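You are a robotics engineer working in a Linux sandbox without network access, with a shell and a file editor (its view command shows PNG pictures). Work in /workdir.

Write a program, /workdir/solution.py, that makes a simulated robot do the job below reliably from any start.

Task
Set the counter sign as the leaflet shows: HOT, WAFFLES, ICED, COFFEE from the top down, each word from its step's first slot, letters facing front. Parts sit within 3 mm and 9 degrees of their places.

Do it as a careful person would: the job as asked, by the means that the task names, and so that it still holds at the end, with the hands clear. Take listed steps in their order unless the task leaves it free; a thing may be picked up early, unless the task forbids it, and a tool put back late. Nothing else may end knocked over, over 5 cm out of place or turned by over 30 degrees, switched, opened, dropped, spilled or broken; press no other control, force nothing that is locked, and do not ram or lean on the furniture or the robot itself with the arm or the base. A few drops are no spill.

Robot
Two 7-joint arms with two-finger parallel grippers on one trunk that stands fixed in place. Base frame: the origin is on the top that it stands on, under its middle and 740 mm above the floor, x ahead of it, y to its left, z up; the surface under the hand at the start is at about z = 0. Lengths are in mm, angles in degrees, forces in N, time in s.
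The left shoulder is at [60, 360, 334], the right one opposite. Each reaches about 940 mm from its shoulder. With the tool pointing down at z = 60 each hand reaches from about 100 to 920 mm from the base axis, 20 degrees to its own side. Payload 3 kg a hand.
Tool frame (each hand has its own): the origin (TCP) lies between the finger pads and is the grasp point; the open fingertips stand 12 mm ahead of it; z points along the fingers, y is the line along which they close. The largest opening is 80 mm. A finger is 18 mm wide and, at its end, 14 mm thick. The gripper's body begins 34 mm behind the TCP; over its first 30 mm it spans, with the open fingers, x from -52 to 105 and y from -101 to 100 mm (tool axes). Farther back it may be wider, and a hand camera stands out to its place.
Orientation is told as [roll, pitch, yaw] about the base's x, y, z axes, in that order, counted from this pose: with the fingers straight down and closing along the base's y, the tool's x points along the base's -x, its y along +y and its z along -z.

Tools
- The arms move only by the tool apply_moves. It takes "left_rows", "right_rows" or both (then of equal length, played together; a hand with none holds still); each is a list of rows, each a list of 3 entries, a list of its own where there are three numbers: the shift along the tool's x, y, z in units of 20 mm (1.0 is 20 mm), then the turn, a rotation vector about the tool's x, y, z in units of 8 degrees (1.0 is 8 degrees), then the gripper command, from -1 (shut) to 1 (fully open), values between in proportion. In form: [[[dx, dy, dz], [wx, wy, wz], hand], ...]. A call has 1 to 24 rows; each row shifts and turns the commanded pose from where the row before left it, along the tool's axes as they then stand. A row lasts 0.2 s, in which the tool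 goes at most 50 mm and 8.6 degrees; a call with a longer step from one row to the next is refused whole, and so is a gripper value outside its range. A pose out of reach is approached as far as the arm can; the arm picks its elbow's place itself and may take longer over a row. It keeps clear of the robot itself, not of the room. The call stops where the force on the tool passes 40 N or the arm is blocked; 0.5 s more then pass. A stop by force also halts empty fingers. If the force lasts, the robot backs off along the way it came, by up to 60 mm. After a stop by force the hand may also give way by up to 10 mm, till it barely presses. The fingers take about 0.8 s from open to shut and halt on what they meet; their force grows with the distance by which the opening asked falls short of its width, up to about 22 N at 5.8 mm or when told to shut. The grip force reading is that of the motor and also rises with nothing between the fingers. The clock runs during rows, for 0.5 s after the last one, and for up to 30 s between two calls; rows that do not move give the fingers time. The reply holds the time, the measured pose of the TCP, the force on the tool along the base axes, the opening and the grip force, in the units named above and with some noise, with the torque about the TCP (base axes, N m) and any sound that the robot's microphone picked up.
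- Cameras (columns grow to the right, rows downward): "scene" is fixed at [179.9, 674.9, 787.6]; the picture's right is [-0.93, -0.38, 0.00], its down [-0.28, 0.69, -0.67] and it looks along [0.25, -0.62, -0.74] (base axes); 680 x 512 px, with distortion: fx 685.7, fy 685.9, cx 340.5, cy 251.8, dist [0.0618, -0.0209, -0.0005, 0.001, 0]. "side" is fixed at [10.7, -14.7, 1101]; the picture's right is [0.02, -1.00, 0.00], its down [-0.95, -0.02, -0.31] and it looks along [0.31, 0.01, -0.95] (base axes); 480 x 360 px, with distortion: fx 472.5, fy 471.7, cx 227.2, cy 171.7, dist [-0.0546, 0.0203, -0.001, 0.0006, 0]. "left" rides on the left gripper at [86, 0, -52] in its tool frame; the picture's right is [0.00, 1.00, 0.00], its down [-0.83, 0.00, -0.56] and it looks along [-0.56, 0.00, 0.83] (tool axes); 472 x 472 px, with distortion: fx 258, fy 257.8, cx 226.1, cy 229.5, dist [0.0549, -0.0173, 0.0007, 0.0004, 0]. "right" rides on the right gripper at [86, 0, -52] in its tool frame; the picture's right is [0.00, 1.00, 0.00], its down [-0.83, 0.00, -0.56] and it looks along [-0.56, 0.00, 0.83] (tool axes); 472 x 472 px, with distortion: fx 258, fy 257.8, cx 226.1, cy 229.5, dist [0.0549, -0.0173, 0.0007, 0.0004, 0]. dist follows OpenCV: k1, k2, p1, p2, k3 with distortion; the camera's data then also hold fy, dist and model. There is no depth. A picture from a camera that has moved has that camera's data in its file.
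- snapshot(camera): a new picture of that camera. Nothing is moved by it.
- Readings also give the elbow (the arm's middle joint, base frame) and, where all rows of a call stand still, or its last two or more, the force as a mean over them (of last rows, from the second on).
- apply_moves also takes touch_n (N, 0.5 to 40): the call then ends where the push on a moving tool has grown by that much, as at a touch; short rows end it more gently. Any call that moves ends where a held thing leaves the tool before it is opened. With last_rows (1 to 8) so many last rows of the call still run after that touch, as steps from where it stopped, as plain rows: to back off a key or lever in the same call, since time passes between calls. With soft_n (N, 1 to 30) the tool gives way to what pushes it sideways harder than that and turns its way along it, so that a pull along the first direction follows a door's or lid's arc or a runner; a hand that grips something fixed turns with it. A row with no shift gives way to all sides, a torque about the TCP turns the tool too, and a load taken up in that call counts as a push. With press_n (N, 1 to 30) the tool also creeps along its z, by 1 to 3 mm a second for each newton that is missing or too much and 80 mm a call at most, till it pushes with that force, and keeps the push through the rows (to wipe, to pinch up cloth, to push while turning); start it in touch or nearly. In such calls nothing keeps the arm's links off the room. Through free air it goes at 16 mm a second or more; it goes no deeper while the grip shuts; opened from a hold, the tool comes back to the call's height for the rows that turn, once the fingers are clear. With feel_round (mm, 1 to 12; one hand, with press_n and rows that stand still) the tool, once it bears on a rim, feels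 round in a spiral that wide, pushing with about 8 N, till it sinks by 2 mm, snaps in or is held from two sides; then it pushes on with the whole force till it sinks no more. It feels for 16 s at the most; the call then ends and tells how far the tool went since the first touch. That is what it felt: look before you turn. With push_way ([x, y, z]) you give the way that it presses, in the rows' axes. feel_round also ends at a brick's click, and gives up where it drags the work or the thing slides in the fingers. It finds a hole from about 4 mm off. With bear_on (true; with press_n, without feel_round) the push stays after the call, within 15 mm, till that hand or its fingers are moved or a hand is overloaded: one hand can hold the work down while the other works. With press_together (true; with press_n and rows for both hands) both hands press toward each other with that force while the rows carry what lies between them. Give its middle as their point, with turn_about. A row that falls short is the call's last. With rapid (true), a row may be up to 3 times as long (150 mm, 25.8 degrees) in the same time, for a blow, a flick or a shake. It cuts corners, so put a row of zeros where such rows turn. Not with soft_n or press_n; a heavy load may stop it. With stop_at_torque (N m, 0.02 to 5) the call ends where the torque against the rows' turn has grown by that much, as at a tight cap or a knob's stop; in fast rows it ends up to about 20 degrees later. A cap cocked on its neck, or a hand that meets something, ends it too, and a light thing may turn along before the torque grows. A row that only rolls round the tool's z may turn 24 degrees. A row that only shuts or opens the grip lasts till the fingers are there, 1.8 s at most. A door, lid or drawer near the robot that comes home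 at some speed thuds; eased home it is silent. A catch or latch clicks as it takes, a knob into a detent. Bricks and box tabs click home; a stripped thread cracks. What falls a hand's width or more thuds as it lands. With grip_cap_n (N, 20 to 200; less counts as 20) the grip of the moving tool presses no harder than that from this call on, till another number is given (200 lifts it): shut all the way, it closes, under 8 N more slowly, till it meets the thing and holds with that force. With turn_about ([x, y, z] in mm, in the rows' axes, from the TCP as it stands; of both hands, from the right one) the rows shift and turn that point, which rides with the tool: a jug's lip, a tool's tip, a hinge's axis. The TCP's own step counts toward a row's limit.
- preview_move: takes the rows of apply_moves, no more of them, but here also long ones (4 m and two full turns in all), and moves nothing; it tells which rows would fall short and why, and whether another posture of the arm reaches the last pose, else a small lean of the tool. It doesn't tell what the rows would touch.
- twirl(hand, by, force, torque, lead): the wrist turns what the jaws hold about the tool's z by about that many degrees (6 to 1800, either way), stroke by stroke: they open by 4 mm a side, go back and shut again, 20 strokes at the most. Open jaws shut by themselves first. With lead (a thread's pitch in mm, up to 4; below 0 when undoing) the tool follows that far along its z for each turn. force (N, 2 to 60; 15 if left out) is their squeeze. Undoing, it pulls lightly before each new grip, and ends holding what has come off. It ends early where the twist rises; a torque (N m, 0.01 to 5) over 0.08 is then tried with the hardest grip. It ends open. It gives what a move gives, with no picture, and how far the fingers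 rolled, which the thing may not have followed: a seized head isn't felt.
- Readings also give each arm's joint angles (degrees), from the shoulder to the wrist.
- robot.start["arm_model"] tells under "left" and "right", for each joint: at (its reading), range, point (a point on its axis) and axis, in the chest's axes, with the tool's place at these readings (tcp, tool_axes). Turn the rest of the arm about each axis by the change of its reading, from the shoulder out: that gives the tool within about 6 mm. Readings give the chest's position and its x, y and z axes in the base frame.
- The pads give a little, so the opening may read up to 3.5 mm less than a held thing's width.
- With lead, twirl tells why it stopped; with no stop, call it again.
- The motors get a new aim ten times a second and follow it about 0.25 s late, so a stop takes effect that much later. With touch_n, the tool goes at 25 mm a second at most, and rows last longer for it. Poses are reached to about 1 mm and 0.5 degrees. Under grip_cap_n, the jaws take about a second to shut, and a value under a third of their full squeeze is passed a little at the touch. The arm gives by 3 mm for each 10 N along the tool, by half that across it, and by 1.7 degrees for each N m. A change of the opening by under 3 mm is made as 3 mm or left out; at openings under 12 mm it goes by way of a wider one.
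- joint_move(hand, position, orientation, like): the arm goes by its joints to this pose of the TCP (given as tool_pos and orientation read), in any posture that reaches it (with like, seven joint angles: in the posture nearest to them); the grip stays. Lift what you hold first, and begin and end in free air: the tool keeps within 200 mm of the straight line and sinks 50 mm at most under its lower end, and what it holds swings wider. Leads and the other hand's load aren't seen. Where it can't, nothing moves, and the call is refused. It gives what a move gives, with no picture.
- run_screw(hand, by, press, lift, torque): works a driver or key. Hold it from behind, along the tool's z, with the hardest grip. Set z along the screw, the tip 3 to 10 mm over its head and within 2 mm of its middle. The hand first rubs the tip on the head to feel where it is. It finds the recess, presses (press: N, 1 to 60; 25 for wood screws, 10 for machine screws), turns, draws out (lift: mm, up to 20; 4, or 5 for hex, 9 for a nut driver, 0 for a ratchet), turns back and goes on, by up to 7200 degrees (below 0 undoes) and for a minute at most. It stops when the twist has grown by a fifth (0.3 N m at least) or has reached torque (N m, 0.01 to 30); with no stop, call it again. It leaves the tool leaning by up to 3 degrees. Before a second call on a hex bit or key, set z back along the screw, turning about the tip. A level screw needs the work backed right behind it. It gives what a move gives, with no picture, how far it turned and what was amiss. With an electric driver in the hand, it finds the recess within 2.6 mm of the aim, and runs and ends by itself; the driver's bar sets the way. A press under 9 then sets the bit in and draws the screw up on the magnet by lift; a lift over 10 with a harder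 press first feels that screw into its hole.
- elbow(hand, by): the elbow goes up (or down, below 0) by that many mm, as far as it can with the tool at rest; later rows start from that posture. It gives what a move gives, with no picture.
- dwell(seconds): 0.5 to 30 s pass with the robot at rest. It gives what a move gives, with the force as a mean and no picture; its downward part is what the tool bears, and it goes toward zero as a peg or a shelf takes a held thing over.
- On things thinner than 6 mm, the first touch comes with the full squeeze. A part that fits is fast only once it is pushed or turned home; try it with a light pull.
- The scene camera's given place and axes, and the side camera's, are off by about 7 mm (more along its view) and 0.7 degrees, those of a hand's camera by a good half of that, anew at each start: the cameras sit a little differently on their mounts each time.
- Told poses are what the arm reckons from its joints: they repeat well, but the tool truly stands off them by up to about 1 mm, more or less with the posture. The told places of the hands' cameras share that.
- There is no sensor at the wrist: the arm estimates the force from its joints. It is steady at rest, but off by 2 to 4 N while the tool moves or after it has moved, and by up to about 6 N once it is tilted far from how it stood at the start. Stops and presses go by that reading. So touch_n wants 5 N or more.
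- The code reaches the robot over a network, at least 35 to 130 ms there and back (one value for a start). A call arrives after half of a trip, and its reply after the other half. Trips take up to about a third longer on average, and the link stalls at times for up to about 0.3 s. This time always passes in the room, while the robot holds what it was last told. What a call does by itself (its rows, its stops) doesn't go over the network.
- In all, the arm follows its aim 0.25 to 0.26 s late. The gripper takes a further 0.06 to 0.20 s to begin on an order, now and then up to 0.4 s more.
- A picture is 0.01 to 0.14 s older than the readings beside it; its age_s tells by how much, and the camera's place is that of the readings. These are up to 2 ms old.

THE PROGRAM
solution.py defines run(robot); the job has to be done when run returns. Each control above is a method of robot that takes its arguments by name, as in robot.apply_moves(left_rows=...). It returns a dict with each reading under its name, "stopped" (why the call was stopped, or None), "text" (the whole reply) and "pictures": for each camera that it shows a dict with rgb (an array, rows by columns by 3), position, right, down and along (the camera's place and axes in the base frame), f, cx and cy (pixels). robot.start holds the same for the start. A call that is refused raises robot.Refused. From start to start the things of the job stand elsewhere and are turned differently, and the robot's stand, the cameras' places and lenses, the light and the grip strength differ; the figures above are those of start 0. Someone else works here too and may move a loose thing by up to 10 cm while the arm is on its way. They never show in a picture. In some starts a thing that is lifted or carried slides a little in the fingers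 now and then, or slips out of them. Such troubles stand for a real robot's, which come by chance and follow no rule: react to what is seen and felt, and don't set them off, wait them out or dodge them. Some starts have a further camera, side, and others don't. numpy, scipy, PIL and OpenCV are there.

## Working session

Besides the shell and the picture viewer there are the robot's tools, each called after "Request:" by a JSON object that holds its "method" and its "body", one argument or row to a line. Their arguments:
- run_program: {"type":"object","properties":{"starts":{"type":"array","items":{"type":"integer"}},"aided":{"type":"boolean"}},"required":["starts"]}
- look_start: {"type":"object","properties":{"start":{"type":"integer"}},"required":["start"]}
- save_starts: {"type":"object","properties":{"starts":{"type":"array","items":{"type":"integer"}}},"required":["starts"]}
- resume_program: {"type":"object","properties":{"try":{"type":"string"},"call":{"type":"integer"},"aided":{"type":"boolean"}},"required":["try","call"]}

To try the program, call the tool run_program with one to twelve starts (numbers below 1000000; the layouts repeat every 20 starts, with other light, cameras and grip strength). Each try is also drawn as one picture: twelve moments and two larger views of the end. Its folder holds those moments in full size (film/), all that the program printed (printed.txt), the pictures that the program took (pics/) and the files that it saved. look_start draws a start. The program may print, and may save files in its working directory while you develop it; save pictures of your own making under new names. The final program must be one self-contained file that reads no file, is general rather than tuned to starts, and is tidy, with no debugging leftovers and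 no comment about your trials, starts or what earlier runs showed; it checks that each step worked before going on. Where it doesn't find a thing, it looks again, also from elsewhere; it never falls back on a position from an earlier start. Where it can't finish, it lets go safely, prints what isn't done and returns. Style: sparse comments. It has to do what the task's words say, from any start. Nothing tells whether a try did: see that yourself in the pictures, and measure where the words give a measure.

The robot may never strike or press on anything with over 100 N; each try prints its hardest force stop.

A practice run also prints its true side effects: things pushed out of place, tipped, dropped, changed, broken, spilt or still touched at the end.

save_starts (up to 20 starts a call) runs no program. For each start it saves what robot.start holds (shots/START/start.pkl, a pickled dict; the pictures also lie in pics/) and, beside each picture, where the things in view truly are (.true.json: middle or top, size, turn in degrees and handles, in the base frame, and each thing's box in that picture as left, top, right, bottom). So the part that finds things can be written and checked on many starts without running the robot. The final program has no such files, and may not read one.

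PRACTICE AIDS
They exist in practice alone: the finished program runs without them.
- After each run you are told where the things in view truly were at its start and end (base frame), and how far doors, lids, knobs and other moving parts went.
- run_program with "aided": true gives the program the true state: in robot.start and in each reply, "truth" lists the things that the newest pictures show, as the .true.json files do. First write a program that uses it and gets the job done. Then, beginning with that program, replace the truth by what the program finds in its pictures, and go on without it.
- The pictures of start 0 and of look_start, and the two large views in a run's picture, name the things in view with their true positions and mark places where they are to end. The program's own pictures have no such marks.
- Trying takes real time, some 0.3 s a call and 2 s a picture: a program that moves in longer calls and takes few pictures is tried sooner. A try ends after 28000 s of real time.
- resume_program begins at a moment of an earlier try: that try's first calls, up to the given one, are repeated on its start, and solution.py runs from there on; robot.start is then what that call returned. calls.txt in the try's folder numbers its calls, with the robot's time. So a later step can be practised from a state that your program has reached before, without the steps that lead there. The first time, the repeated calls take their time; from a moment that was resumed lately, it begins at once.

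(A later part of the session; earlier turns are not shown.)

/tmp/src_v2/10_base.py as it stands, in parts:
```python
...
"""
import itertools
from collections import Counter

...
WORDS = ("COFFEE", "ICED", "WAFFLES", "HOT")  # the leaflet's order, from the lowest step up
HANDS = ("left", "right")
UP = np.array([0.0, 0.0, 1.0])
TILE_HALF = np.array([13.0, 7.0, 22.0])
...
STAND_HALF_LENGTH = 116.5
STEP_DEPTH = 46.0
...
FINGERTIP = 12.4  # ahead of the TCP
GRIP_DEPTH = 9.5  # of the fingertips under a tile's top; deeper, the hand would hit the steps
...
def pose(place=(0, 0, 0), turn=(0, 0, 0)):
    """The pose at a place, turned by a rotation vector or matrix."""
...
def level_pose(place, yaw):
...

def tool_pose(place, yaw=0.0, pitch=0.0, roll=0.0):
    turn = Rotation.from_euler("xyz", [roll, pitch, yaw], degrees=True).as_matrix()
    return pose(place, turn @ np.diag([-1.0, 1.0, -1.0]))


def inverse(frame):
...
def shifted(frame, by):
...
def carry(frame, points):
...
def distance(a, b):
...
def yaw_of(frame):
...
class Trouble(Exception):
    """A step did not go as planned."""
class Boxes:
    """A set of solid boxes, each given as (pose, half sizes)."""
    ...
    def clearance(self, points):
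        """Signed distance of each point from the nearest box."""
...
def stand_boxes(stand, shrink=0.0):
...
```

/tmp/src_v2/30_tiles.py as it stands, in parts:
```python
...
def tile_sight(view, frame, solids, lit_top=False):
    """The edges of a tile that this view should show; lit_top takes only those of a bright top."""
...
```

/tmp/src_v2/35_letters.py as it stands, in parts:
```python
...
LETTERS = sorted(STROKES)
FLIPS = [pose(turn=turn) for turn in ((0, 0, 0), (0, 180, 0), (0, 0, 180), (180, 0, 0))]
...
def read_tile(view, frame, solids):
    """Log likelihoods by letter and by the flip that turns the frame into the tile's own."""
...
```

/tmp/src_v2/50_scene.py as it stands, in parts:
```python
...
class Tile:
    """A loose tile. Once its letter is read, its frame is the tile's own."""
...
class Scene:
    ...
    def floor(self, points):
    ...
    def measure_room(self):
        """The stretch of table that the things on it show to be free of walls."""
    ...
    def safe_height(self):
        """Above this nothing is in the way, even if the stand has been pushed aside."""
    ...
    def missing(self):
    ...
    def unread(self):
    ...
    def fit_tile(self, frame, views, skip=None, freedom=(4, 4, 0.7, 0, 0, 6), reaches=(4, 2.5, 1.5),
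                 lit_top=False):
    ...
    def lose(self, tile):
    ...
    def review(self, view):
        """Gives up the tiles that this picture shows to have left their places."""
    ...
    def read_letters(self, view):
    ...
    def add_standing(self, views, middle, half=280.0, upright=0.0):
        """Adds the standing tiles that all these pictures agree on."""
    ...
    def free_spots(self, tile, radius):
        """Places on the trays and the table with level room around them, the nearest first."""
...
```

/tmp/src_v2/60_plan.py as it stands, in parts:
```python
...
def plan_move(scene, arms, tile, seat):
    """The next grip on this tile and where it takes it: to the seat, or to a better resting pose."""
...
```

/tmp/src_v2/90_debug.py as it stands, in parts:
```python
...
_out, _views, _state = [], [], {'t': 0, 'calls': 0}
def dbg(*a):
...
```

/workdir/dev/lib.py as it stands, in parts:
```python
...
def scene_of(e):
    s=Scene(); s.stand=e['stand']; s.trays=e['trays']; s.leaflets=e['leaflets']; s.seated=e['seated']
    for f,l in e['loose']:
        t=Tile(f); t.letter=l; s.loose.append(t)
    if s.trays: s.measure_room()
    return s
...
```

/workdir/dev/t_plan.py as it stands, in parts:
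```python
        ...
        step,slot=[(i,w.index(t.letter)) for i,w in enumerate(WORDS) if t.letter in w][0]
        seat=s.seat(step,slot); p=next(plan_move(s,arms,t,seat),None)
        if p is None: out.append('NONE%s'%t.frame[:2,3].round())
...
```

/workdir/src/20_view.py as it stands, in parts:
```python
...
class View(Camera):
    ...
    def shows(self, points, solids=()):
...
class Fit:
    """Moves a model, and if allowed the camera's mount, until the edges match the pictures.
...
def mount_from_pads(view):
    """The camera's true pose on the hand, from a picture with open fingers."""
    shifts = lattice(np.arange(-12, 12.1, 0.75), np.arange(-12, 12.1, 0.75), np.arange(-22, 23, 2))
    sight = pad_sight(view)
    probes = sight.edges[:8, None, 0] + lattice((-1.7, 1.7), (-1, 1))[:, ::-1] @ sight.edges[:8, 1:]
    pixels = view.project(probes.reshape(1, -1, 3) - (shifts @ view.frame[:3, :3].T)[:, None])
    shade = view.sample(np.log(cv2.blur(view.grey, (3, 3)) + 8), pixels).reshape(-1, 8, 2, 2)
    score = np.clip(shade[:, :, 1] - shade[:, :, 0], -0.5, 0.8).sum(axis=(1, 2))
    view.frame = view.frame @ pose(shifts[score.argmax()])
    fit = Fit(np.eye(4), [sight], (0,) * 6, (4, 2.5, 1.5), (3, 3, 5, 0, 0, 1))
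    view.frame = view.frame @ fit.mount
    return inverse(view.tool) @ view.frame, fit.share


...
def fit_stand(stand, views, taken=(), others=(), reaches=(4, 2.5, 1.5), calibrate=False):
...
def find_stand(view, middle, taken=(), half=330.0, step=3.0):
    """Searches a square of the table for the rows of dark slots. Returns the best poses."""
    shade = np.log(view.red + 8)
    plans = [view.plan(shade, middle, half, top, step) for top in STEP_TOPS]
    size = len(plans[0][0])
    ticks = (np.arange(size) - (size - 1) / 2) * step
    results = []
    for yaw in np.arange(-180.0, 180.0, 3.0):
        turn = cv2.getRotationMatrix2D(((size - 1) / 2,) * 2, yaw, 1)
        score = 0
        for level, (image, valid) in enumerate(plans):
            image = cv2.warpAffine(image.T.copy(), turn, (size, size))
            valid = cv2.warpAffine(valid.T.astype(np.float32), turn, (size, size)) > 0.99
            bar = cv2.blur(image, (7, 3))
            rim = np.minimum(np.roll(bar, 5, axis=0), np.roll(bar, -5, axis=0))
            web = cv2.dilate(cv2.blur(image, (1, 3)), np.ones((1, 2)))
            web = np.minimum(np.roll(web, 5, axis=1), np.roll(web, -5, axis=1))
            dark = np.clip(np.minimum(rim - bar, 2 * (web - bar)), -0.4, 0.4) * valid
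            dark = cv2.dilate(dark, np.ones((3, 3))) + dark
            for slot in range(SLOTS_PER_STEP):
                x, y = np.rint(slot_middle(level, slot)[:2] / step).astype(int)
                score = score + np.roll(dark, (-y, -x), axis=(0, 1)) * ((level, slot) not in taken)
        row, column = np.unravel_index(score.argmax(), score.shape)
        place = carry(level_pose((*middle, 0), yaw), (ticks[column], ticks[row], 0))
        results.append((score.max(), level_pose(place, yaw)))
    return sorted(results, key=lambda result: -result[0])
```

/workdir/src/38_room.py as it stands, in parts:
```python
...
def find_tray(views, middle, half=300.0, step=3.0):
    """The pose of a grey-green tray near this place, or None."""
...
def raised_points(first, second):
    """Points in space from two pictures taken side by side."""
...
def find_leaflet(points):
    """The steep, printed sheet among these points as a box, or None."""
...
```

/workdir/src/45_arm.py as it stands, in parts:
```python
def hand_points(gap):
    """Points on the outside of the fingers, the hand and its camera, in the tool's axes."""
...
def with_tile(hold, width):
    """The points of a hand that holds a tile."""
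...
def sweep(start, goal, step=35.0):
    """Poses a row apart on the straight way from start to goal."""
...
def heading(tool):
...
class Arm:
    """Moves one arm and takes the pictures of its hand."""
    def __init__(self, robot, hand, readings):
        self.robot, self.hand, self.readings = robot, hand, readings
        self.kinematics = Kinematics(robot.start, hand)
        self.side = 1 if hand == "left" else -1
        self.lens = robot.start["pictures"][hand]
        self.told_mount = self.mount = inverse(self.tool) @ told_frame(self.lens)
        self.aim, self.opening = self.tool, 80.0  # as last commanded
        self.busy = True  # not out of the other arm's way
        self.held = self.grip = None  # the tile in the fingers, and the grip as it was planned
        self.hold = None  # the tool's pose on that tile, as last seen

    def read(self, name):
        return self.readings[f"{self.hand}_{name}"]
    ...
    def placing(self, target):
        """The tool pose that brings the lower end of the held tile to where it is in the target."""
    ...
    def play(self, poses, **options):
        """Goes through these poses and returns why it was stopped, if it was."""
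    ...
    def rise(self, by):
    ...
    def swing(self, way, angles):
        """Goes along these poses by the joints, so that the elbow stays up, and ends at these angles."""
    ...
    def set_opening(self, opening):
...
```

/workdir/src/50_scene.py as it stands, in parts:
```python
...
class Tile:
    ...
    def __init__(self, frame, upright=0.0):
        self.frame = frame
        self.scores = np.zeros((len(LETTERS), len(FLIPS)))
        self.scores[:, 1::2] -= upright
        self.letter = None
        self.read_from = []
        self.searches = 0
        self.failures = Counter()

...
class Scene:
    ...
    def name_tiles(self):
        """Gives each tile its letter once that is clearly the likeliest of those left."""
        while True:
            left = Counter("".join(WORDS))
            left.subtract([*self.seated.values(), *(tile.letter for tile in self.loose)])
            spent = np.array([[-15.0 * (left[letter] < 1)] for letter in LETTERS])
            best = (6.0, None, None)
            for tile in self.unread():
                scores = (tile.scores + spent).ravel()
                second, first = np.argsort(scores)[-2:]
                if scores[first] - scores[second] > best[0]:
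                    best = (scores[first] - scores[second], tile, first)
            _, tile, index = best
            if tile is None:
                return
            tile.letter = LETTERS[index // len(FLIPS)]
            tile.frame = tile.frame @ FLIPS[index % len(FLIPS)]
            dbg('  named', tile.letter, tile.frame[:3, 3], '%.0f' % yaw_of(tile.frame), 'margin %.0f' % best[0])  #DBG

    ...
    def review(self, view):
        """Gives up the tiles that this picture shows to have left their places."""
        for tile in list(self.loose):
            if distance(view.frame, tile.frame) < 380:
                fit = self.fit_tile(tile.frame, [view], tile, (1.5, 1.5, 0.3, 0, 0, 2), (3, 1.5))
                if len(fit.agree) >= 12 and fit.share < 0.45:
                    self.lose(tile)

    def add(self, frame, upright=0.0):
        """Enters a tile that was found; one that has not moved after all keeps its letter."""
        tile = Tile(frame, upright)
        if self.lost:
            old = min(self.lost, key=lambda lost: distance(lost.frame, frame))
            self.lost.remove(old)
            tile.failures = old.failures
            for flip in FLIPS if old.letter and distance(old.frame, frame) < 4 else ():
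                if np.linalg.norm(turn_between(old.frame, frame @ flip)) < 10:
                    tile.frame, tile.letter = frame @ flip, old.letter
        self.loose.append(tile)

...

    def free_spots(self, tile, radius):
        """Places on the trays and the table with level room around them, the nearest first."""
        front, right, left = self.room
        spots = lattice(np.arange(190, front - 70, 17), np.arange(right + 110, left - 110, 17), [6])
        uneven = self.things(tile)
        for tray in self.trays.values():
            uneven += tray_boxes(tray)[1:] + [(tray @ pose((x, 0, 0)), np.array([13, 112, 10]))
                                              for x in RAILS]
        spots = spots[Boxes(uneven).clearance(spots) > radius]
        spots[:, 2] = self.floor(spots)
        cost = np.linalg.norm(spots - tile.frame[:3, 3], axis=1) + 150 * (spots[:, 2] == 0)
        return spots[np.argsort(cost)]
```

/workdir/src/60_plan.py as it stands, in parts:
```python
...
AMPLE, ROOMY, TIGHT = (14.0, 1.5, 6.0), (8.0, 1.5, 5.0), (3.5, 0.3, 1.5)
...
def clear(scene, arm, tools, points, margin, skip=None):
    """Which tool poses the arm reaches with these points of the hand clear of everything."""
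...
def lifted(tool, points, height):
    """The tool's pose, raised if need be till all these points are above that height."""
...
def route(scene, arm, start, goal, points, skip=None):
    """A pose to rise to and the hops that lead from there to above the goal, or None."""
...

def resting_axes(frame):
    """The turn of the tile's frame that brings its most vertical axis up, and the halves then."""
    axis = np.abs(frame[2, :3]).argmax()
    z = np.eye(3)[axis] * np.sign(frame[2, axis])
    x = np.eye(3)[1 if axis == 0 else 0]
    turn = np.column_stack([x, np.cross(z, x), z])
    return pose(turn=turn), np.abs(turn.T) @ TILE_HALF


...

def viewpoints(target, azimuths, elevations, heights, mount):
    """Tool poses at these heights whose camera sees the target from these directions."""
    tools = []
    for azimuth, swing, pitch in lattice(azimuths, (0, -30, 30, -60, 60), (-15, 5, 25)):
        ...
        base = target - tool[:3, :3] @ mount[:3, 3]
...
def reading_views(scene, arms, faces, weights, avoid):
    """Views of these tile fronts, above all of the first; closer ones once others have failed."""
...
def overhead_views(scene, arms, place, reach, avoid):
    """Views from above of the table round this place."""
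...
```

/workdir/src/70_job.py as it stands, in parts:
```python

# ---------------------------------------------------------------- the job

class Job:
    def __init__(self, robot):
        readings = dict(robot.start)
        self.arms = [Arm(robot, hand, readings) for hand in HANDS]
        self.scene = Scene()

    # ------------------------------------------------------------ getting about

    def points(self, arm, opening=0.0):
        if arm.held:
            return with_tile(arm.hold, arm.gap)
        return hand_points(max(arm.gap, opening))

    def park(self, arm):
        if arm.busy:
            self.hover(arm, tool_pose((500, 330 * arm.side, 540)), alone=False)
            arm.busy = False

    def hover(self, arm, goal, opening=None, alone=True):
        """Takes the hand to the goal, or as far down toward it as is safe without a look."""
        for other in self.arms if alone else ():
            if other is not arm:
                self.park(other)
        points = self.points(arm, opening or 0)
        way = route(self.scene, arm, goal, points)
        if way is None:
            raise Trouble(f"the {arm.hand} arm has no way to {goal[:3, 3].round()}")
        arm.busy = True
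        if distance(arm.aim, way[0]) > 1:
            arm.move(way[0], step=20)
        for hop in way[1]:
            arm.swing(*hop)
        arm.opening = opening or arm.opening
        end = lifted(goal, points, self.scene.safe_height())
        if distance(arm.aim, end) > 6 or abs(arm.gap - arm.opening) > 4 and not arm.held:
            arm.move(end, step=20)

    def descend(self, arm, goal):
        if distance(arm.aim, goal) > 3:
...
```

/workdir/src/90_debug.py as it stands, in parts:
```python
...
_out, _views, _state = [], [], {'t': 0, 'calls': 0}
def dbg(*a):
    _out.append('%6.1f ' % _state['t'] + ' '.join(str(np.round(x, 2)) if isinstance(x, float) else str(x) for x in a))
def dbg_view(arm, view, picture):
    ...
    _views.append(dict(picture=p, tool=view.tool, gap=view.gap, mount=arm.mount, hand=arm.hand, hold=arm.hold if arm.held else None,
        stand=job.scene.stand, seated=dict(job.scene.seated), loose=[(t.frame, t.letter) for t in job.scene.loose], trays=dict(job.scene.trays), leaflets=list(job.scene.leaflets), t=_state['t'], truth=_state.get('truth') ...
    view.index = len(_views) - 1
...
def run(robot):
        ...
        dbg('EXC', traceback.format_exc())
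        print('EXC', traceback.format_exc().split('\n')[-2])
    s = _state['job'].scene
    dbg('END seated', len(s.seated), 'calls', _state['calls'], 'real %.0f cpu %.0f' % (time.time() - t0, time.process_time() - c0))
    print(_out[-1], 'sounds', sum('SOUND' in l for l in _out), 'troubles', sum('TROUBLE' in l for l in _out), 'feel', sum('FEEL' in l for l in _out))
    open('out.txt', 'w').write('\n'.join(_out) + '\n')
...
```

```bash
cd /workdir && python3 - <<'EOF'
p='src/60_plan.py'; s=open(p).read()
a=s.index('def resting_axes('); b=s.index('def viewpoints(')
s=s[:a]+'''def upper_side(frame):
    """The normal of the tile's face that looks up most, in the tile's own axes."""
    axis = np.abs(frame[2, :3]).argmax()
    return np.eye(3)[axis] * np.sign(frame[2, axis])


def lying_axes(side):
    """Level axes in the frame of a tile that rests with this side up, and its halves along them."""
    x = np.eye(3)[1 if side[0] else 0]
    turn = np.column_stack([x, np.cross(side, x), side])
    return pose(turn=turn), np.abs(turn.T) @ TILE_HALF


def resting_pose(spot, side, yaw):
    axes, half = lying_axes(side)
    return level_pose(spot + UP * half[2], yaw) @ inverse(axes)


class Grip:
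    """One way for one arm to hold a tile that rests with this side up; hold is in its frame."""

    def __init__(self, arm, side, yaw, lean=0.0, shift=0.0):
        axes, half = lying_axes(side)
        along, across = half[:2] if yaw % 180 == 0 else half[1::-1]
        sin, cos = abs(np.sin(np.radians(lean))), np.cos(np.radians(lean))
        depth = min(GRIP_DEPTH + 9 * sin, 2 * half[2] - 2)
        place = (shift * max(along - 9, 0), 0, half[2] - depth + FINGERTIP * cos + 9 * sin)
        self.hold = axes @ pose(turn=UP * yaw) @ tool_pose(place, pitch=lean)
        self.arm, self.width, self.key = arm, 2 * across, (arm.hand, *side, yaw, lean, shift)

    def fits(self, scene, tile, frames, room):
        """At which of these poses of the tile the hand has room to come and go."""
        spare, for_fingers, for_body = room
        tools = np.asarray(frames).reshape(-1, 4, 4) @ self.hold
        good, points = tools[:, 2, 2] < -0.4, hand_points(self.width + spare)
        margin = np.where(points[:, 2] > -30, for_fingers, for_body)
        for height in (*(tools[:, 2, 3] + [[0], [30], [70]]), scene.safe_height() + 60):
            if good.any():
                tools[:, 2, 3] = height
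                good[good] = clear(scene, self.arm, tools[good], points, margin, tile)
        return good


def plain_grips(arms, side, shifts):
    return [Grip(arm, side, yaw, lean, shift) for lean in (0, 20, -20, 35, -32, 45, 52, 58)
            for shift in shifts for arm in arms for yaw in (0, 180, 90, 270)]


def tipping_grips(arms, side, end):
    """Grips on a lying tile from its top (1) or its foot (-1), which also reach it standing."""
    grips = [Grip(arm, side, yaw, lean, np.sign(lean))
             for lean in (50, -30, 46, -26) for arm in arms for yaw in (90, 270)]
    return [grip for grip in grips if grip.hold[2, 3] * end > 0]


def transfers(scene, tile, grips, side, then=None, away=0.0):
    """Grips and free places, with this side up, to which they can take the tile for a next grip."""
    spots = scene.free_spots(tile, 24 if side[2] else 32, away)[:300:3] if grips else []
    for first in range(0, len(spots), 6):
        rests = np.array([resting_pose(spot, side, yaw_of(scene.stand) + turn) for spot in spots[first:first + 6]
                          for turn in (0, 45, -45, 90, -90, 135, -135, 180)])
        if then is not None:
            rests = rests[np.any([grip.fits(scene, tile, rests, AMPLE) for grip in then], axis=0)]
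        for grip in grips if len(rests) else ():
            for rest in rests[grip.fits(scene, tile, rests, AMPLE)][:1]:
                yield grip, rest


def plan_moves(scene, arms, tile, seat=None):
    """Grips on a tile and where each takes it: to the seat, to a better pose, or just elsewhere."""
    arms = sorted(arms, key=lambda arm: np.linalg.norm(arm.kinematics.shoulder - tile.frame[:3, 3]))
    seating = [Grip(arm, UP, yaw) for arm in arms for yaw in (0, 180)]
    if seat is not None:
        seating = [grip for grip in seating if grip.fits(scene, tile, seat, TIGHT)[0]]
    side = upper_side(tile.frame)
    if side[2] > 0:
        tips = []
    elif side[2] == 0:
        tips = [(tipping_grips(arms, side, 1), UP, seating)]
    else:
        tips = [(tipping_grips(arms, flank, -1), flank, tipping_grips(arms, flank, 1))
                for flank in np.array([(1, 0, 0), (-1, 0, 0), (0, -1, 0), (0, 1, 0)])]
    for room in (ROOMY, TIGHT) if seating else ():
        def usable(grips):
            return [grip for grip in grips if grip.fits(scene, tile, tile.frame, room)[0]]

        if seat is not None and not tips:
            yield from ((grip, seat) for grip in usable(seating))
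        for grips, new_side, then in tips:
            yield from itertools.islice(transfers(scene, tile, usable(grips), new_side, then), 4)
        grips = usable(plain_grips(arms, side, [0])) or usable(plain_grips(arms, side, [-1, 1]))
        then = [grip for tip in tips[:2] for grip in tip[0]] or seating
        yield from itertools.islice(transfers(scene, tile, grips, side, then, 70 * (seat is None)), 12)


def choose_move(scene, arms, tile, seat=None):
    """The first planned move that has a way and has not gone wrong yet, or else least often."""
    failed = []
    for grip, target in plan_moves(scene, arms, tile, seat):
        arm, start = grip.arm, tile.frame @ grip.hold
        if (tile.failures[grip.key] < 3
                and route(scene, arm, arm.aim, start, hand_points(grip.width + AMPLE[0]), tile)
                and route(scene, arm, start, target @ grip.hold, with_tile(grip.hold, grip.width), tile)):
            if not tile.failures[grip.key]:
                return grip, target
            failed.append((grip, target))
    return min(failed, key=lambda move: tile.failures[move[0].key], default=None)


'''+s[b:]
open(p,'w').write(s)

p='src/50_scene.py'; s=open(p).read()
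s=s.replace("def free_spots(self, tile, radius):","def free_spots(self, tile, radius, away=0.0):")
s=s.replace('''        cost = np.linalg.norm(spots - tile.frame[:3, 3], axis=1) + 150 * (spots[:, 2] == 0)
''','''        far = np.linalg.norm(spots - tile.frame[:3, 3], axis=1)
        cost = far + 150 * (spots[:, 2] == 0) + 1000 * (far < away)
''')
s=s.replace('''        """Gives up the tiles that this picture shows to have left their places."""
''','''        """Gives up the stand and the tiles that this picture shows to have left their places."""
        if distance(view.frame, self.stand) < 450:
            fit = fit_stand(self.stand, [view], self.seated, [tile.box for tile in self.loose], (3, 1.5))
            if len(fit.agree) >= 25 and (fit.share < 0.45 or distance(fit.frame, self.stand) > 6):
                dbg('  STAND LOST', len(fit.agree), fit.share, fit.step[:3])  #DBG
                self.stand_lost = True
                return
''')
open(p,'w').write(s)

open('src/70_job.py','w').write('''

# ---------------------------------------------------------------- the job

class Job:
    def __init__(self, robot):
        readings = dict(robot.start)
        self.arms = [Arm(robot, hand, readings) for hand in HANDS]
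        self.scene = Scene()
        self.proofs = Counter()  # how often each finished word has been read back
        self.proved = set()
        self.scans = []  # places still to be searched for missing tiles

    # ------------------------------------------------------------ getting about

    def park(self, arm):
        if arm.busy:
            self.hover(arm, tool_pose((500, 330 * arm.side, 540)), alone=False)
            arm.busy = False

    def hover(self, arm, goal, opening=None, alone=True):
        """Takes the hand to the goal, or as far down toward it as is safe without a look."""
        for other in self.arms if alone else ():
            if other is not arm:
                self.park(other)
        points = arm.points(opening or 0)
        way = route(self.scene, arm, arm.aim, goal, points)
        if way is None:
            raise Trouble(f"the {arm.hand} arm has no way to {goal[:3, 3].round()}")
        arm.busy = True
        if distance(arm.aim, way[0]) > 1:
            arm.move(way[0], step=20)
        for hop in way[1]:
            self.feel_hold(arm)
            arm.swing(*hop)
        end, changed = lifted(goal, points, self.scene.safe_height()), False
        if opening and not arm.held:
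            changed, arm.opening = abs(opening - arm.gap) > 3, opening
        if changed or distance(arm.aim, end) > 6:
            arm.move(end, step=20)

    def descend(self, arm, goal, step=10.0):
        if distance(arm.aim, goal) > 3:
            arm.move(goal, step, touch_n=12)

    def retreat(self, arm):
        goal = lifted(arm.aim, arm.points(), self.scene.safe_height() + 4)
        if distance(arm.aim, goal) > 1:
            arm.play(sweep(arm.aim, goal, step=15))

    def look(self, arm):
        """Takes a picture, and checks in it the held tile and what else it shows."""
        self.feel_hold(arm)
        view = arm.look()
        if arm.held:
            self.see_hold(arm, view)
            view.blinds.append((view.tool @ inverse(arm.hold), TILE_HALF + 1))
        if self.scene.room and not self.scene.stand_lost:
            self.scene.review(view)
        return view

    def look_first(self, options):
        """A picture from the first of these arms and poses that has a way there, or None."""
        for arm, tool in options:
            try:
                self.hover(arm, tool, 80.0)
                self.descend(arm, lifted(tool, arm.points(), 0 if self.scene.room else 200))
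                return self.look(arm)
            except Trouble as trouble:
                dbg('  no look', trouble)  #DBG
                self.retreat(arm)
        return None

    def look_down(self, place, reach, earlier):
        arms = [arm for arm in self.arms if arm.held] or self.arms
        return self.look_first(overhead_views(self.scene, arms, place, reach, [view.eye for view in earlier]))

    # ------------------------------------------------------------ the first look round

    def survey(self):
        scene = self.scene
        for arm in self.arms:
            self.park(arm)
        pairs = []
        for arm in self.arms:
            self.calibrate(arm)
            pairs.append(self.survey_side(arm))
        scene.measure_room()
        for arm, views in zip(self.arms, pairs):
            scene.add_standing(views, scene.trays[arm.hand][:2, 3], upright=10.0)
        self.plan_scans()
        dbg('missing', scene.missing())  #DBG

    def calibrate(self, arm):
        """Finds the stand, and with it how the camera sits on the hand."""
        for x, y in ((400, 20), (430, 170), (430, -130), (500, 60)):
            first = self.look_first([(arm, tool_pose((x, y * arm.side, 330), -20 * arm.side, 25))])
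            if first is None:
                continue
            arm.mount = mount_from_pads(first)
            stand, views = find_stand(first, (x - 50, y * arm.side))[0], [first]
            for yaw in (-90, -160):
                tools = []
                for turn, out, pitch in itertools.product((0, 20, 40), (0, 50), (20, 5)):
                    tool = tool_pose((0, 0, 0), (yaw + turn) * arm.side, pitch)
                    eye = stand[:3, 3] + (out, 0, 350) + tool[:3, 0] * (50, 50, 0)
                    tools.append((arm, shifted(tool, eye - tool[:3, :3] @ arm.mount[:3, 3])))
                views += filter(None, [self.look_first(tools)])
            fit = fit_stand(stand, views, reaches=(6, 4, 2.5, 1.5), calibrate=True)
            dbg('calib', arm.hand, len(views), fit.share, fit.frame[:3, 3], yaw_of(fit.frame), fit.step[6:])  #DBG
            if fit.share > 0.8 and len(views) > 1:
                arm.mount = arm.mount @ fit.mount
                self.scene.stand = levelled(fit.frame)
                return
        raise Trouble("the stand was not found")

    def survey_side(self, arm):
        """Finds the tray on this arm's side, and the leaflet if it stands there."""
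        scene = self.scene
        for x, y in ((420, 260), (380, 220), (440, 300)):
            views = [self.look_first([(arm, tool_pose((x, (y + out) * arm.side, 330), 0, 25))]) for out in (0, 60)]
            tray = find_tray(views, (350, (y + 30) * arm.side)) if all(views) else None
            if tray is not None:
                scene.trays[arm.hand] = tray
                points = raised_points(*views)
                leaflet = find_leaflet(points[(Boxes(stand_boxes(scene.stand)).clearance(points) > 15)
                                              & (scene.floor(points) * (points[:, 2] < 70) == 0)])
                dbg('tray', tray[:2, 3], yaw_of(tray), leaflet and (leaflet[0][:3, 2], carry(leaflet[0], (0, -165, 27))))  #DBG
                scene.leaflets += [leaflet] if leaflet else []
                return views
        raise Trouble(f"no tray was found on the {arm.hand}")

    # ------------------------------------------------------------ looking again

    def plan_scans(self):
        front, right, left = self.scene.room
        self.scans = [(tray[:3, 3], 280) for tray in self.scene.trays.values()]
        self.scans += [((x, y), 330) for x in (260, front - 150) for y in np.linspace(right + 170, left - 170, 4)]

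    def refind_stand(self):
        scene, views = self.scene, []
        for shift in (0, 0, 120, -120):
            view = self.look_down(scene.stand[:3, 3] + (0, shift, 80), 330, views)
            if view is None:
                continue
            views.append(view)
            for stand in [scene.stand] + find_stand(view, scene.stand[:2, 3], scene.seated, 270)[:3]:
                fit = fit_stand(stand, views[-2:], scene.seated, reaches=(6, 4, 2.5, 1.5))
                dbg('  refind', fit.frame[:3, 3], yaw_of(fit.frame), fit.count, fit.share)  #DBG
                if fit.share > 0.75 and fit.count > 25:
                    scene.stand, scene.stand_lost = levelled(fit.frame), False
                    return
        raise Trouble("the stand was not found again")

    def search(self, place, reach):
        """Looks over the table round this place for tiles that are not accounted for."""
        dbg('SEARCH', place, reach)  #DBG
        views = []
        for _ in range(3):
            views += filter(None, [self.look_down(np.array([*place[:2], 20]), reach, views)])
        if len(views) > 1 and not self.scene.stand_lost:
            self.scene.add_standing(views, place[:2], 0.7 * reach)

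    def read_more(self):
        """Takes one more picture of the fronts of unread tiles. Tells whether there was one."""
        faces = []
        for tile in self.scene.unread():
            odds = np.exp(tile.scores - tile.scores.max()).sum(axis=0)
            for side in (0, 2):
                face = tile.frame @ FLIPS[side]
                chance = odds[side:side + 2].sum() / odds.sum()
                if chance > 0.05 and face[2, 1] < 0.7 and len(tile.read_from) < 6:
                    faces.append((chance * (1.5 + face[0, 1]) / (1 + len(tile.read_from)), face, tile))
        faces.sort(key=lambda entry: -entry[0])
        for index, (_, _, tile) in enumerate(faces):
            order = [faces[index]] + faces[:index] + faces[index + 1:]
            weights = np.array([entry[0] for entry in order])
            weights[0] *= 2
            view = self.look_first(reading_views(self.scene, self.arms, [entry[1] for entry in order],
                                                 weights, tile.read_from))
            if view:
                dbg('read', tile.frame[:3, 3], view.tool[:3, 3], heading(view.tool))  #DBG
                tile.read_from.append(view.eye)
                self.scene.read_letters(view)
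                return True
        return False

    def proofread(self, step):
        """Reads a finished word back from the front and gives up the slots that are wrong."""
        scene, keys = self.scene, [(step, slot) for slot in range(len(WORDS[step]))]
        faces = [scene.seat(*key) for key in keys]
        faces.insert(0, faces.pop(len(faces) // 2))
        self.proofs[step] += 1
        view = self.look_first(reading_views(scene, self.arms, faces, np.ones(len(faces)), []))
        if scene.stand_lost:
            return
        for key in keys if view and self.proofs[step] < 3 else ():
            scene.check_seat(view, key, read=True)
        if all(key in scene.seated for key in keys):
            self.proved.add(step)

    # ------------------------------------------------------------ handling a tile

    def feel_hold(self, arm):
        if arm.held and arm.gap < arm.grip.width / 2:
            self.let_go(arm, 40)
            raise Trouble("a tile has slipped out")

    def see_hold(self, arm, view):
        """Follows the held tile where it has slid in the fingers."""
        frame, things, best = view.tool @ inverse(arm.hold), self.scene.things(), (-np.inf, None)
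        for slide in (0, 1, 2, 3, 4, 5.5, 7):
            guess = shifted(frame, -UP * slide)
            fit = Fit(guess, [tile_sight(view, guess, things)], (0.4, 1, 0.4, 2, 3, 2), (2.5, 1.5), axes=frame[:3, :3])
            best = max(best, (fit.support - 0.04 * slide - 0.1 * (slide > 0), fit), key=lambda entry: entry[0])
        fit = best[1]
        dbg('  in hand', carry(inverse(frame), fit.frame[:3, 3]), fit.step[3:6], fit.count, '%.2f' % fit.share, arm.gap)  #DBG
        arm.hold_known = fit.share > 0.5 or len(fit.agree) < 5
        if fit.share > 0.5:
            arm.hold = inverse(fit.frame) @ view.tool

    def let_go(self, arm, opening, frame=None):
        """Opens the fingers on a tile that now rests in this pose, or else somewhere below."""
        tile, arm.held = arm.held, None
        if frame is None:
            tile.frame = arm.tool @ inverse(arm.hold)
            self.scene.lose(tile)
        else:
            tile.frame, tile.read_from = frame, []
            self.scene.loose.append(tile)
        arm.set_opening(opening)

    def aim_at(self, arm, tile, reaches):
        """Corrects a tile's place from a picture, and makes sure that nothing has been moved."""
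        scene, known = self.scene, len(self.scene.loose)
        view = self.look(arm)
        if scene.stand_lost or len(scene.loose) < known:
            raise Trouble("something has been moved")
        fit = scene.fit_tile(tile.frame, [view], tile, (4, 4, 0.3, 0, 0, 6), reaches)
        dbg('  refit', fit.step[:6], fit.count, '%.2f' % fit.share)  #DBG
        if len(fit.agree) >= 5:
            if fit.share < 0.55:
                scene.lose(tile)
                raise Trouble("a tile is not where it was")
            tile.frame = fit.frame

    def pick(self, tile, grip):
        arm, scene = grip.arm, self.scene
        room = next((room for room in (AMPLE, ROOMY) if grip.fits(scene, tile, tile.frame, room)[0]), TIGHT)
        self.hover(arm, shifted(tile.frame @ grip.hold, UP * 70), grip.width + room[0])
        self.aim_at(arm, tile, (6, 3, 1.5))
        self.descend(arm, shifted(tile.frame @ grip.hold, UP * 22))
        self.aim_at(arm, tile, (4, 2))
        arm.move(shifted(tile.frame @ grip.hold, UP * 19))
        self.descend(arm, tile.frame @ grip.hold, step=5)
        arm.set_opening(0)
        dbg('  gap', arm.gap, (inverse(tile.frame) @ arm.tool - grip.hold)[:3, 3])  #DBG
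        if not -3.5 < arm.gap - grip.width < 1.5:
            scene.lose(tile)
            arm.set_opening(max(grip.width, arm.gap) + room[0])
            raise Trouble("the fingers did not close on the tile")
        scene.loose.remove(tile)
        off = (inverse(tile.frame) @ arm.tool - grip.hold)[:3, 3]
        closing = grip.hold[:3, 1]
        arm.held, arm.grip, arm.hold = tile, grip, shifted(grip.hold, off - closing * (off @ closing))

    def insert(self, arm, key):
        scene, views = self.scene, []

        def over(height):
            return shifted(arm.placing(scene.seat(*key)), UP * height)

        self.hover(arm, over(50))
        for height in (22, 13):
            views.append(self.look(arm))
            fit = fit_stand(scene.stand, views, scene.seated)
            dbg('  stand', fit.step[[0, 1, 2, 5]], fit.count, '%.2f' % fit.share, fit.error[:3])  #DBG
            if scene.stand_lost or fit.share < 0.5:
                scene.stand_lost = True
                raise Trouble("the stand is not where it was")
            if not arm.hold_known:
                raise Trouble("the tile sits askew in the fingers")
            scene.stand = levelled(fit.frame)
            self.descend(arm, over(height), step=10 if height > 20 else 5)
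        stopped = arm.play(sweep(arm.aim, over(0.5), step=3), touch_n=14)
        dbg('  down', (inverse(over(0)) @ arm.tool)[:3, 3], arm.read('ft_force'), stopped and 'STOPPED')  #DBG
        if (arm.tool - over(0))[2, 3] > 2.5:
            arm.move(over(11.5))
            stopped = arm.play([arm.aim] * 3, press_n=6, feel_round=3)
            dbg('  FEEL', (inverse(over(0)) @ arm.tool)[:3, 3], arm.read('ft_force'), stopped)  #DBG
        self.feel_hold(arm)
        if (arm.tool - over(0))[2, 3] > 4.5:
            raise Trouble("the tile does not go into its slot")
        scene.seated[key], arm.held = arm.held, None
        arm.set_opening(arm.grip.width + TIGHT[0])
        arm.rise(25)
        scene.check_seat(arm.look(), key)

    def put_down(self, arm, rest):
        scene = self.scene
        self.hover(arm, shifted(arm.placing(rest), UP * 60))
        known = len(scene.loose)
        self.look(arm)
        if scene.stand_lost or len(scene.loose) < known:
            raise Trouble("something has been moved")
        goal = arm.placing(rest)
        stopped = (arm.play(sweep(arm.aim, shifted(goal, UP * 8), step=10), touch_n=10)
                   or arm.play(sweep(arm.aim, shifted(goal, -UP), step=2), touch_n=6))
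        dbg('  put', (arm.tool - goal)[:3, 3], arm.read('ft_force'), stopped and 'STOPPED')  #DBG
        self.feel_hold(arm)
        above = (arm.tool - goal)[2, 3]
        if above > 20:
            raise Trouble("something is in the way of the tile")
        landed = shifted(rest, (arm.tool - goal)[:3, 3] * (1, 1, 0)) if above < 4 and arm.hold_known else None
        self.let_go(arm, arm.grip.width + 10, landed)
        arm.rise(40)

    def set_aside(self, arm):
        """Puts a tile that is still in the fingers on any free spot."""
        scene, tile = self.scene, arm.held
        tile.frame = arm.tool @ inverse(arm.hold)
        for side in (UP, np.array(arm.grip.key[1:4])):
            moves = itertools.islice(transfers(scene, tile, [arm.grip], side), tile.failures["aside"], None)
            for _, rest in moves:
                if route(scene, arm, arm.aim, arm.placing(rest), arm.points()):
                    tile.failures["aside"] += 1
                    return self.put_down(arm, rest)
        tile.failures["aside"] = 0
        raise Trouble("there is no place for the tile in the fingers")

    def carry_out(self, tile, grip, target, key=None):
        dbg('MOVE', tile.letter, tile.frame[:3, 3], '%.0f' % yaw_of(tile.frame), grip.key, key or target[:3, 3])  #DBG
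        tile.moves += 1
        try:
            self.pick(tile, grip)
            if key:
                self.insert(grip.arm, key)
            else:
                self.put_down(grip.arm, target)
        except Trouble:
            tile.failures[grip.key] += not self.scene.stand_lost
            raise

    def fill(self, key):
        """Moves a tile one stage toward this slot. Tells whether there was a way to."""
        scene, seat = self.scene, self.scene.seat(*key)
        tiles = [tile for tile in scene.loose if tile.letter == WORDS[key[0]][key[1]] and tile.moves < 14]
        moves = [(tile, *move) for tile in tiles if (move := choose_move(scene, self.arms, tile, seat))]
        if moves:
            tile, grip, target = min(moves, key=lambda move: (
                not scene.on_stand(move[0]), move[2] is not seat,
                np.linalg.norm(move[1].arm.kinematics.shoulder - move[0].frame[:3, 3])))
            self.carry_out(tile, grip, target, key if target is seat else None)
            return True
        neighbours = [other for tile in tiles for other in scene.loose
                      if 0 < distance(tile.frame, other.frame) < 70]
        return self.shift_any(neighbours)

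    def shift_any(self, tiles):
        """Moves one of these tiles to an open place, or stands it up. Tells whether one was."""
        for tile in sorted(tiles, key=lambda tile: tile.moves):
            move = choose_move(self.scene, self.arms, tile) if tile.moves < 8 else None
            if move:
                self.carry_out(tile, *move)
                return True
        return False

    # ------------------------------------------------------------ the whole

    def advance(self):
        """Does the next thing that is to be done. Tells whether there was one."""
        scene = self.scene
        if scene.stand_lost:
            self.refind_stand()
        for tile in scene.lost:
            if tile.searches < 2:
                tile.searches += 1
                self.search(tile.frame[:3, 3], (280, 400)[tile.searches - 1])
                return True
        for arm in self.arms:
            if arm.held:
                self.set_aside(arm)
                return True
        if scene.missing() and self.scans:
            self.search(*self.scans.pop(0))
            return True
        if not scene.missing():
            self.plan_scans()
        if self.read_more() or self.shift_any(scene.unread()):
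            return True
        for step, word in enumerate(WORDS):
            open_keys = [(step, slot) for slot in range(len(word)) if (step, slot) not in scene.seated]
            if not open_keys and step not in self.proved:
                self.proofread(step)
                return True
            if any(self.fill(key) for key in open_keys):
                return True
        return False

    def attempt(self, action, *arguments):
        """Returns what the action returns; after trouble, lifts the hands clear and returns None."""
        try:
            return action(*arguments)
        except Trouble as trouble:
            print(f"Trouble: {trouble}.")
            dbg('TROUBLE', trouble)  #DBG
        for arm in self.arms:
            with contextlib.suppress(Trouble):
                self.retreat(arm)
        return None

    def run(self):
        troubles = 0
        self.attempt(self.survey)
        for _ in range(300 if self.scene.room else 0):
            busy = self.attempt(self.advance)
            troubles += busy is None
            if busy is False or troubles > 40:
                break
        for arm in self.arms:
            for _ in range(3):
                if arm.held:
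                    self.attempt(self.set_aside, arm)
            self.attempt(self.park, arm)
        for step, word in enumerate(WORDS):
            left = [letter for slot, letter in enumerate(word) if (step, slot) not in self.scene.seated]
            print(f"Not done: {word} lacks {', '.join(left)}." if left else f"{word} is set.")


def run(robot):
    Job(robot).run()
''')

p='src/10_base.py'; s=open(p).read()
s=s.replace("import itertools\n","import contextlib\nimport itertools\n")
s=s.replace('''def tool_pose(''','''def levelled(frame):
    return level_pose((*frame[:2, 3], 0), yaw_of(frame))


def tool_pose(''')
open(p,'w').write(s)

p='src/20_view.py'; s=open(p).read()
s=s.replace("    return inverse(view.tool) @ view.frame, fit.share\n","    return inverse(view.tool) @ view.frame\n")
s=s.replace("    return sorted(results, key=lambda result: -result[0])","    return [stand for _, stand in sorted(results, key=lambda result: -result[0])]")
open(p,'w').write(s)

p='src/45_arm.py'; s=open(p).read()
s=s.replace('''as last seen
''','''as last seen
        self.hold_known = True
''')
open(p,'w').write(s)

p='src/50_scene.py'; s=open(p).read()
s=s.replace("        self.searches = 0\n        self.failures","        self.searches = self.moves = 0\n        self.failures")
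s=s.replace("left.subtract([*self.seated.values(), *(tile.letter for tile in self.loose)])","left.subtract(tile.letter for tile in [*self.seated.values(), *self.loose])")
s=s.replace("            tile.failures = old.failures\n","            tile.moves = old.moves\n")
s=s.replace("tile.frame, tile.letter = frame @ flip, old.letter","tile.frame, tile.letter, tile.failures = frame @ flip, old.letter, old.failures")
s=s.replace('''    def add(self, frame''','''    def check_seat(self, view, key, read=False):
        """Gives up a slot whose tile this picture shows to be gone, too high or of another letter."""
        tile = self.seated.pop(key)
        tile.frame = self.seat(*key)
        fit = self.fit_tile(tile.frame, [view], None, (0.7, 0.7, 3, 1, 1, 1), (5, 3, 1.5))
        scores = read_tile(view, fit.frame, self.things()) if read else np.zeros_like(tile.scores)
        doubt = scores.max() - scores[LETTERS.index(tile.letter), 0]
        dbg('  seat', tile.letter, fit.step[:3], len(fit.agree), '%.2f' % fit.share, 'doubt %.0f of %.0f' % (doubt, np.ptp(scores)))  #DBG
        if len(fit.agree) >= 8 and fit.share < 0.4:
            self.lose(tile)
        elif doubt > 20:
            self.loose.append(Tile(tile.frame))
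        elif fit.count >= 8 and fit.step[2] > 3:
            tile.frame = fit.frame
            self.loose.append(tile)
        else:
            self.seated[key] = tile

    def on_stand(self, tile):
        return bool((np.abs(carry(inverse(self.stand), tile.frame[:3, 3])[:2])
                     < (STAND_HALF_LENGTH, 2 * STEP_DEPTH)).all())

    def add(self, frame''')
open(p,'w').write(s)
p='src/90_debug.py'; s=open(p).read()
s=s.replace("seated=dict(job.scene.seated)","seated={k: t.letter for k, t in job.scene.seated.items()}")
s=s.replace("print(_out[-1],","_print(_out[-1],").replace("print('EXC'","_print('EXC'").replace("def dbg(*a):","_print = print\ndef print(*a):\n    if 'Not done' in a[0]: _print(*a)\ndef dbg(*a):").replace("_print = print","import builtins\n_print = builtins.print")
open(p,'w').write(s)
p='dev/lib.py'; s=open(p).read()
s=s.replace("s.seated=e['seated']","s.seated={}\n    for k,l in e['seated'].items(): s.seated[k]=Tile(s.seat(*k)); s.seated[k].letter=l")
open(p,'w').write(s)
p='dev/t_plan.py'; s=open(p).read()
s=s.replace("p=next(plan_move(s,arms,t,seat),None)","p=choose_move(s,arms,t,seat)")
open(p,'w').write(s)
EOF
./build.sh && cd dev && python3 t_plan.py
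```

```text
1816 solution.py
0 15 2.5s [260 309]r26/0
1 15 2.3s [350 450]l14/20 [253 410]l26/35 [ 254 -297]l26/0
2 15 7.7s [ 268 -313]r26/35 [ 268 -373]r26/35 [ 268 -253]r26/35
3 15 1.9s [ 247 -317]l26/0 [ 344 -410]r14/20 [ 245 -377]l26/0
4 15 1.6s [272 401]r14/20
5 15 2.0s [ 368 -453]r14/0 [ 268 -423]l14/20 [ 468 -363]r14/0
6 15 2.0s [ 263 -316]l26/0 [242 299]r26/0 [ 263 -376]l26/0 [ 463 -316]r26/0
7 15 3.3s [ 211 -318]l26/20 [239 307]r26/0 [ 313 -406]r26/20 [ 213 -378]l26/20 [ 310 -226]l14/0 [ 210 -258]l26/0
8 15 2.5s [ 252 -323]l26/0
9 15 2.3s [ 255 -333]l26/0 [ 352 -426]r14/20 [ 253 -393]l26/0 [430 216]l14/0
10 15 1.6s [ 468 -313]r26/0
11 15 2.0s 
12 15 1.4s [274 410]r14/20
13 15 6.3s [ 235 -318]r26/35 [242 318]r26/0 [ 331 -412]r14/20 [ 232 -378]r26/35 [ 238 -258]r26/35
14 15 5.7s [ 218 -313]l26/0 [229 303]r26/0 [ 318 -403]r26/20 [ 218 -373]l26/0 [ 379 -364]r14/0 [ 218 -253]l26/0 [ 418 -373]r26/0
15 15 2.4s [ 254 -312]l26/0 [262 317]r26/0 [ 355 -401]r14/20 [ 255 -372]l26/0
16 15 4.7s [ 218 -313]l26/0 [189 307]l26/52 [ 318 -403]r26/20 [ 218 -373]l26/20 [ 318 -223]l14/0 [ 418 -313]r26/0 [ 218 -253]l26/0 [287 155]r14/0
17 15 8.9s [ 268 -313]r26/35 [ 268 -373]r26/35 [ 268 -253]r26/35 [ 430 -251]r14/0
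18 15 1.1s 
19 15 2.1s [263 395]r26/0
```

```bash
cd /workdir; ls; wc -l src/*.py; cat build.sh; cat lg; ls runs | tail -12
```

```text
__pycache__
build.sh
dev
exp
lg
pics
runs
shots
solution.py
src
start0
view
  168 src/10_base.py
  274 src/20_view.py
   60 src/30_tiles.py
   92 src/35_letters.py
   80 src/38_room.py
   77 src/40_arm.py
  141 src/45_arm.py
  191 src/50_scene.py
  251 src/60_plan.py
  431 src/70_job.py
   51 src/90_debug.py
 1816 total
#!/bin/bash
cd /workdir
if [ "$1" = final ]; then cat src/[0-8]*.py | grep -v '#DBG' > solution.py; else cat src/*.py > solution.py; fi
python3 -m py_compile solution.py && wc -l solution.py
#!/bin/bash
# lg run_start [pattern]
grep -E "${2:-TROUBLE|STOP|LOST|SEARCH|SOUND|PREVIEW|FEEL|EXC|END|missing}" runs/$1*/out.txt | cut -c1-${3:-200}
015_start43
015_start44
016_start41
017_start41
018_start41
018_start42
018_start43
018_start44
018_start46
018_start47
018_start48
018_start49
```

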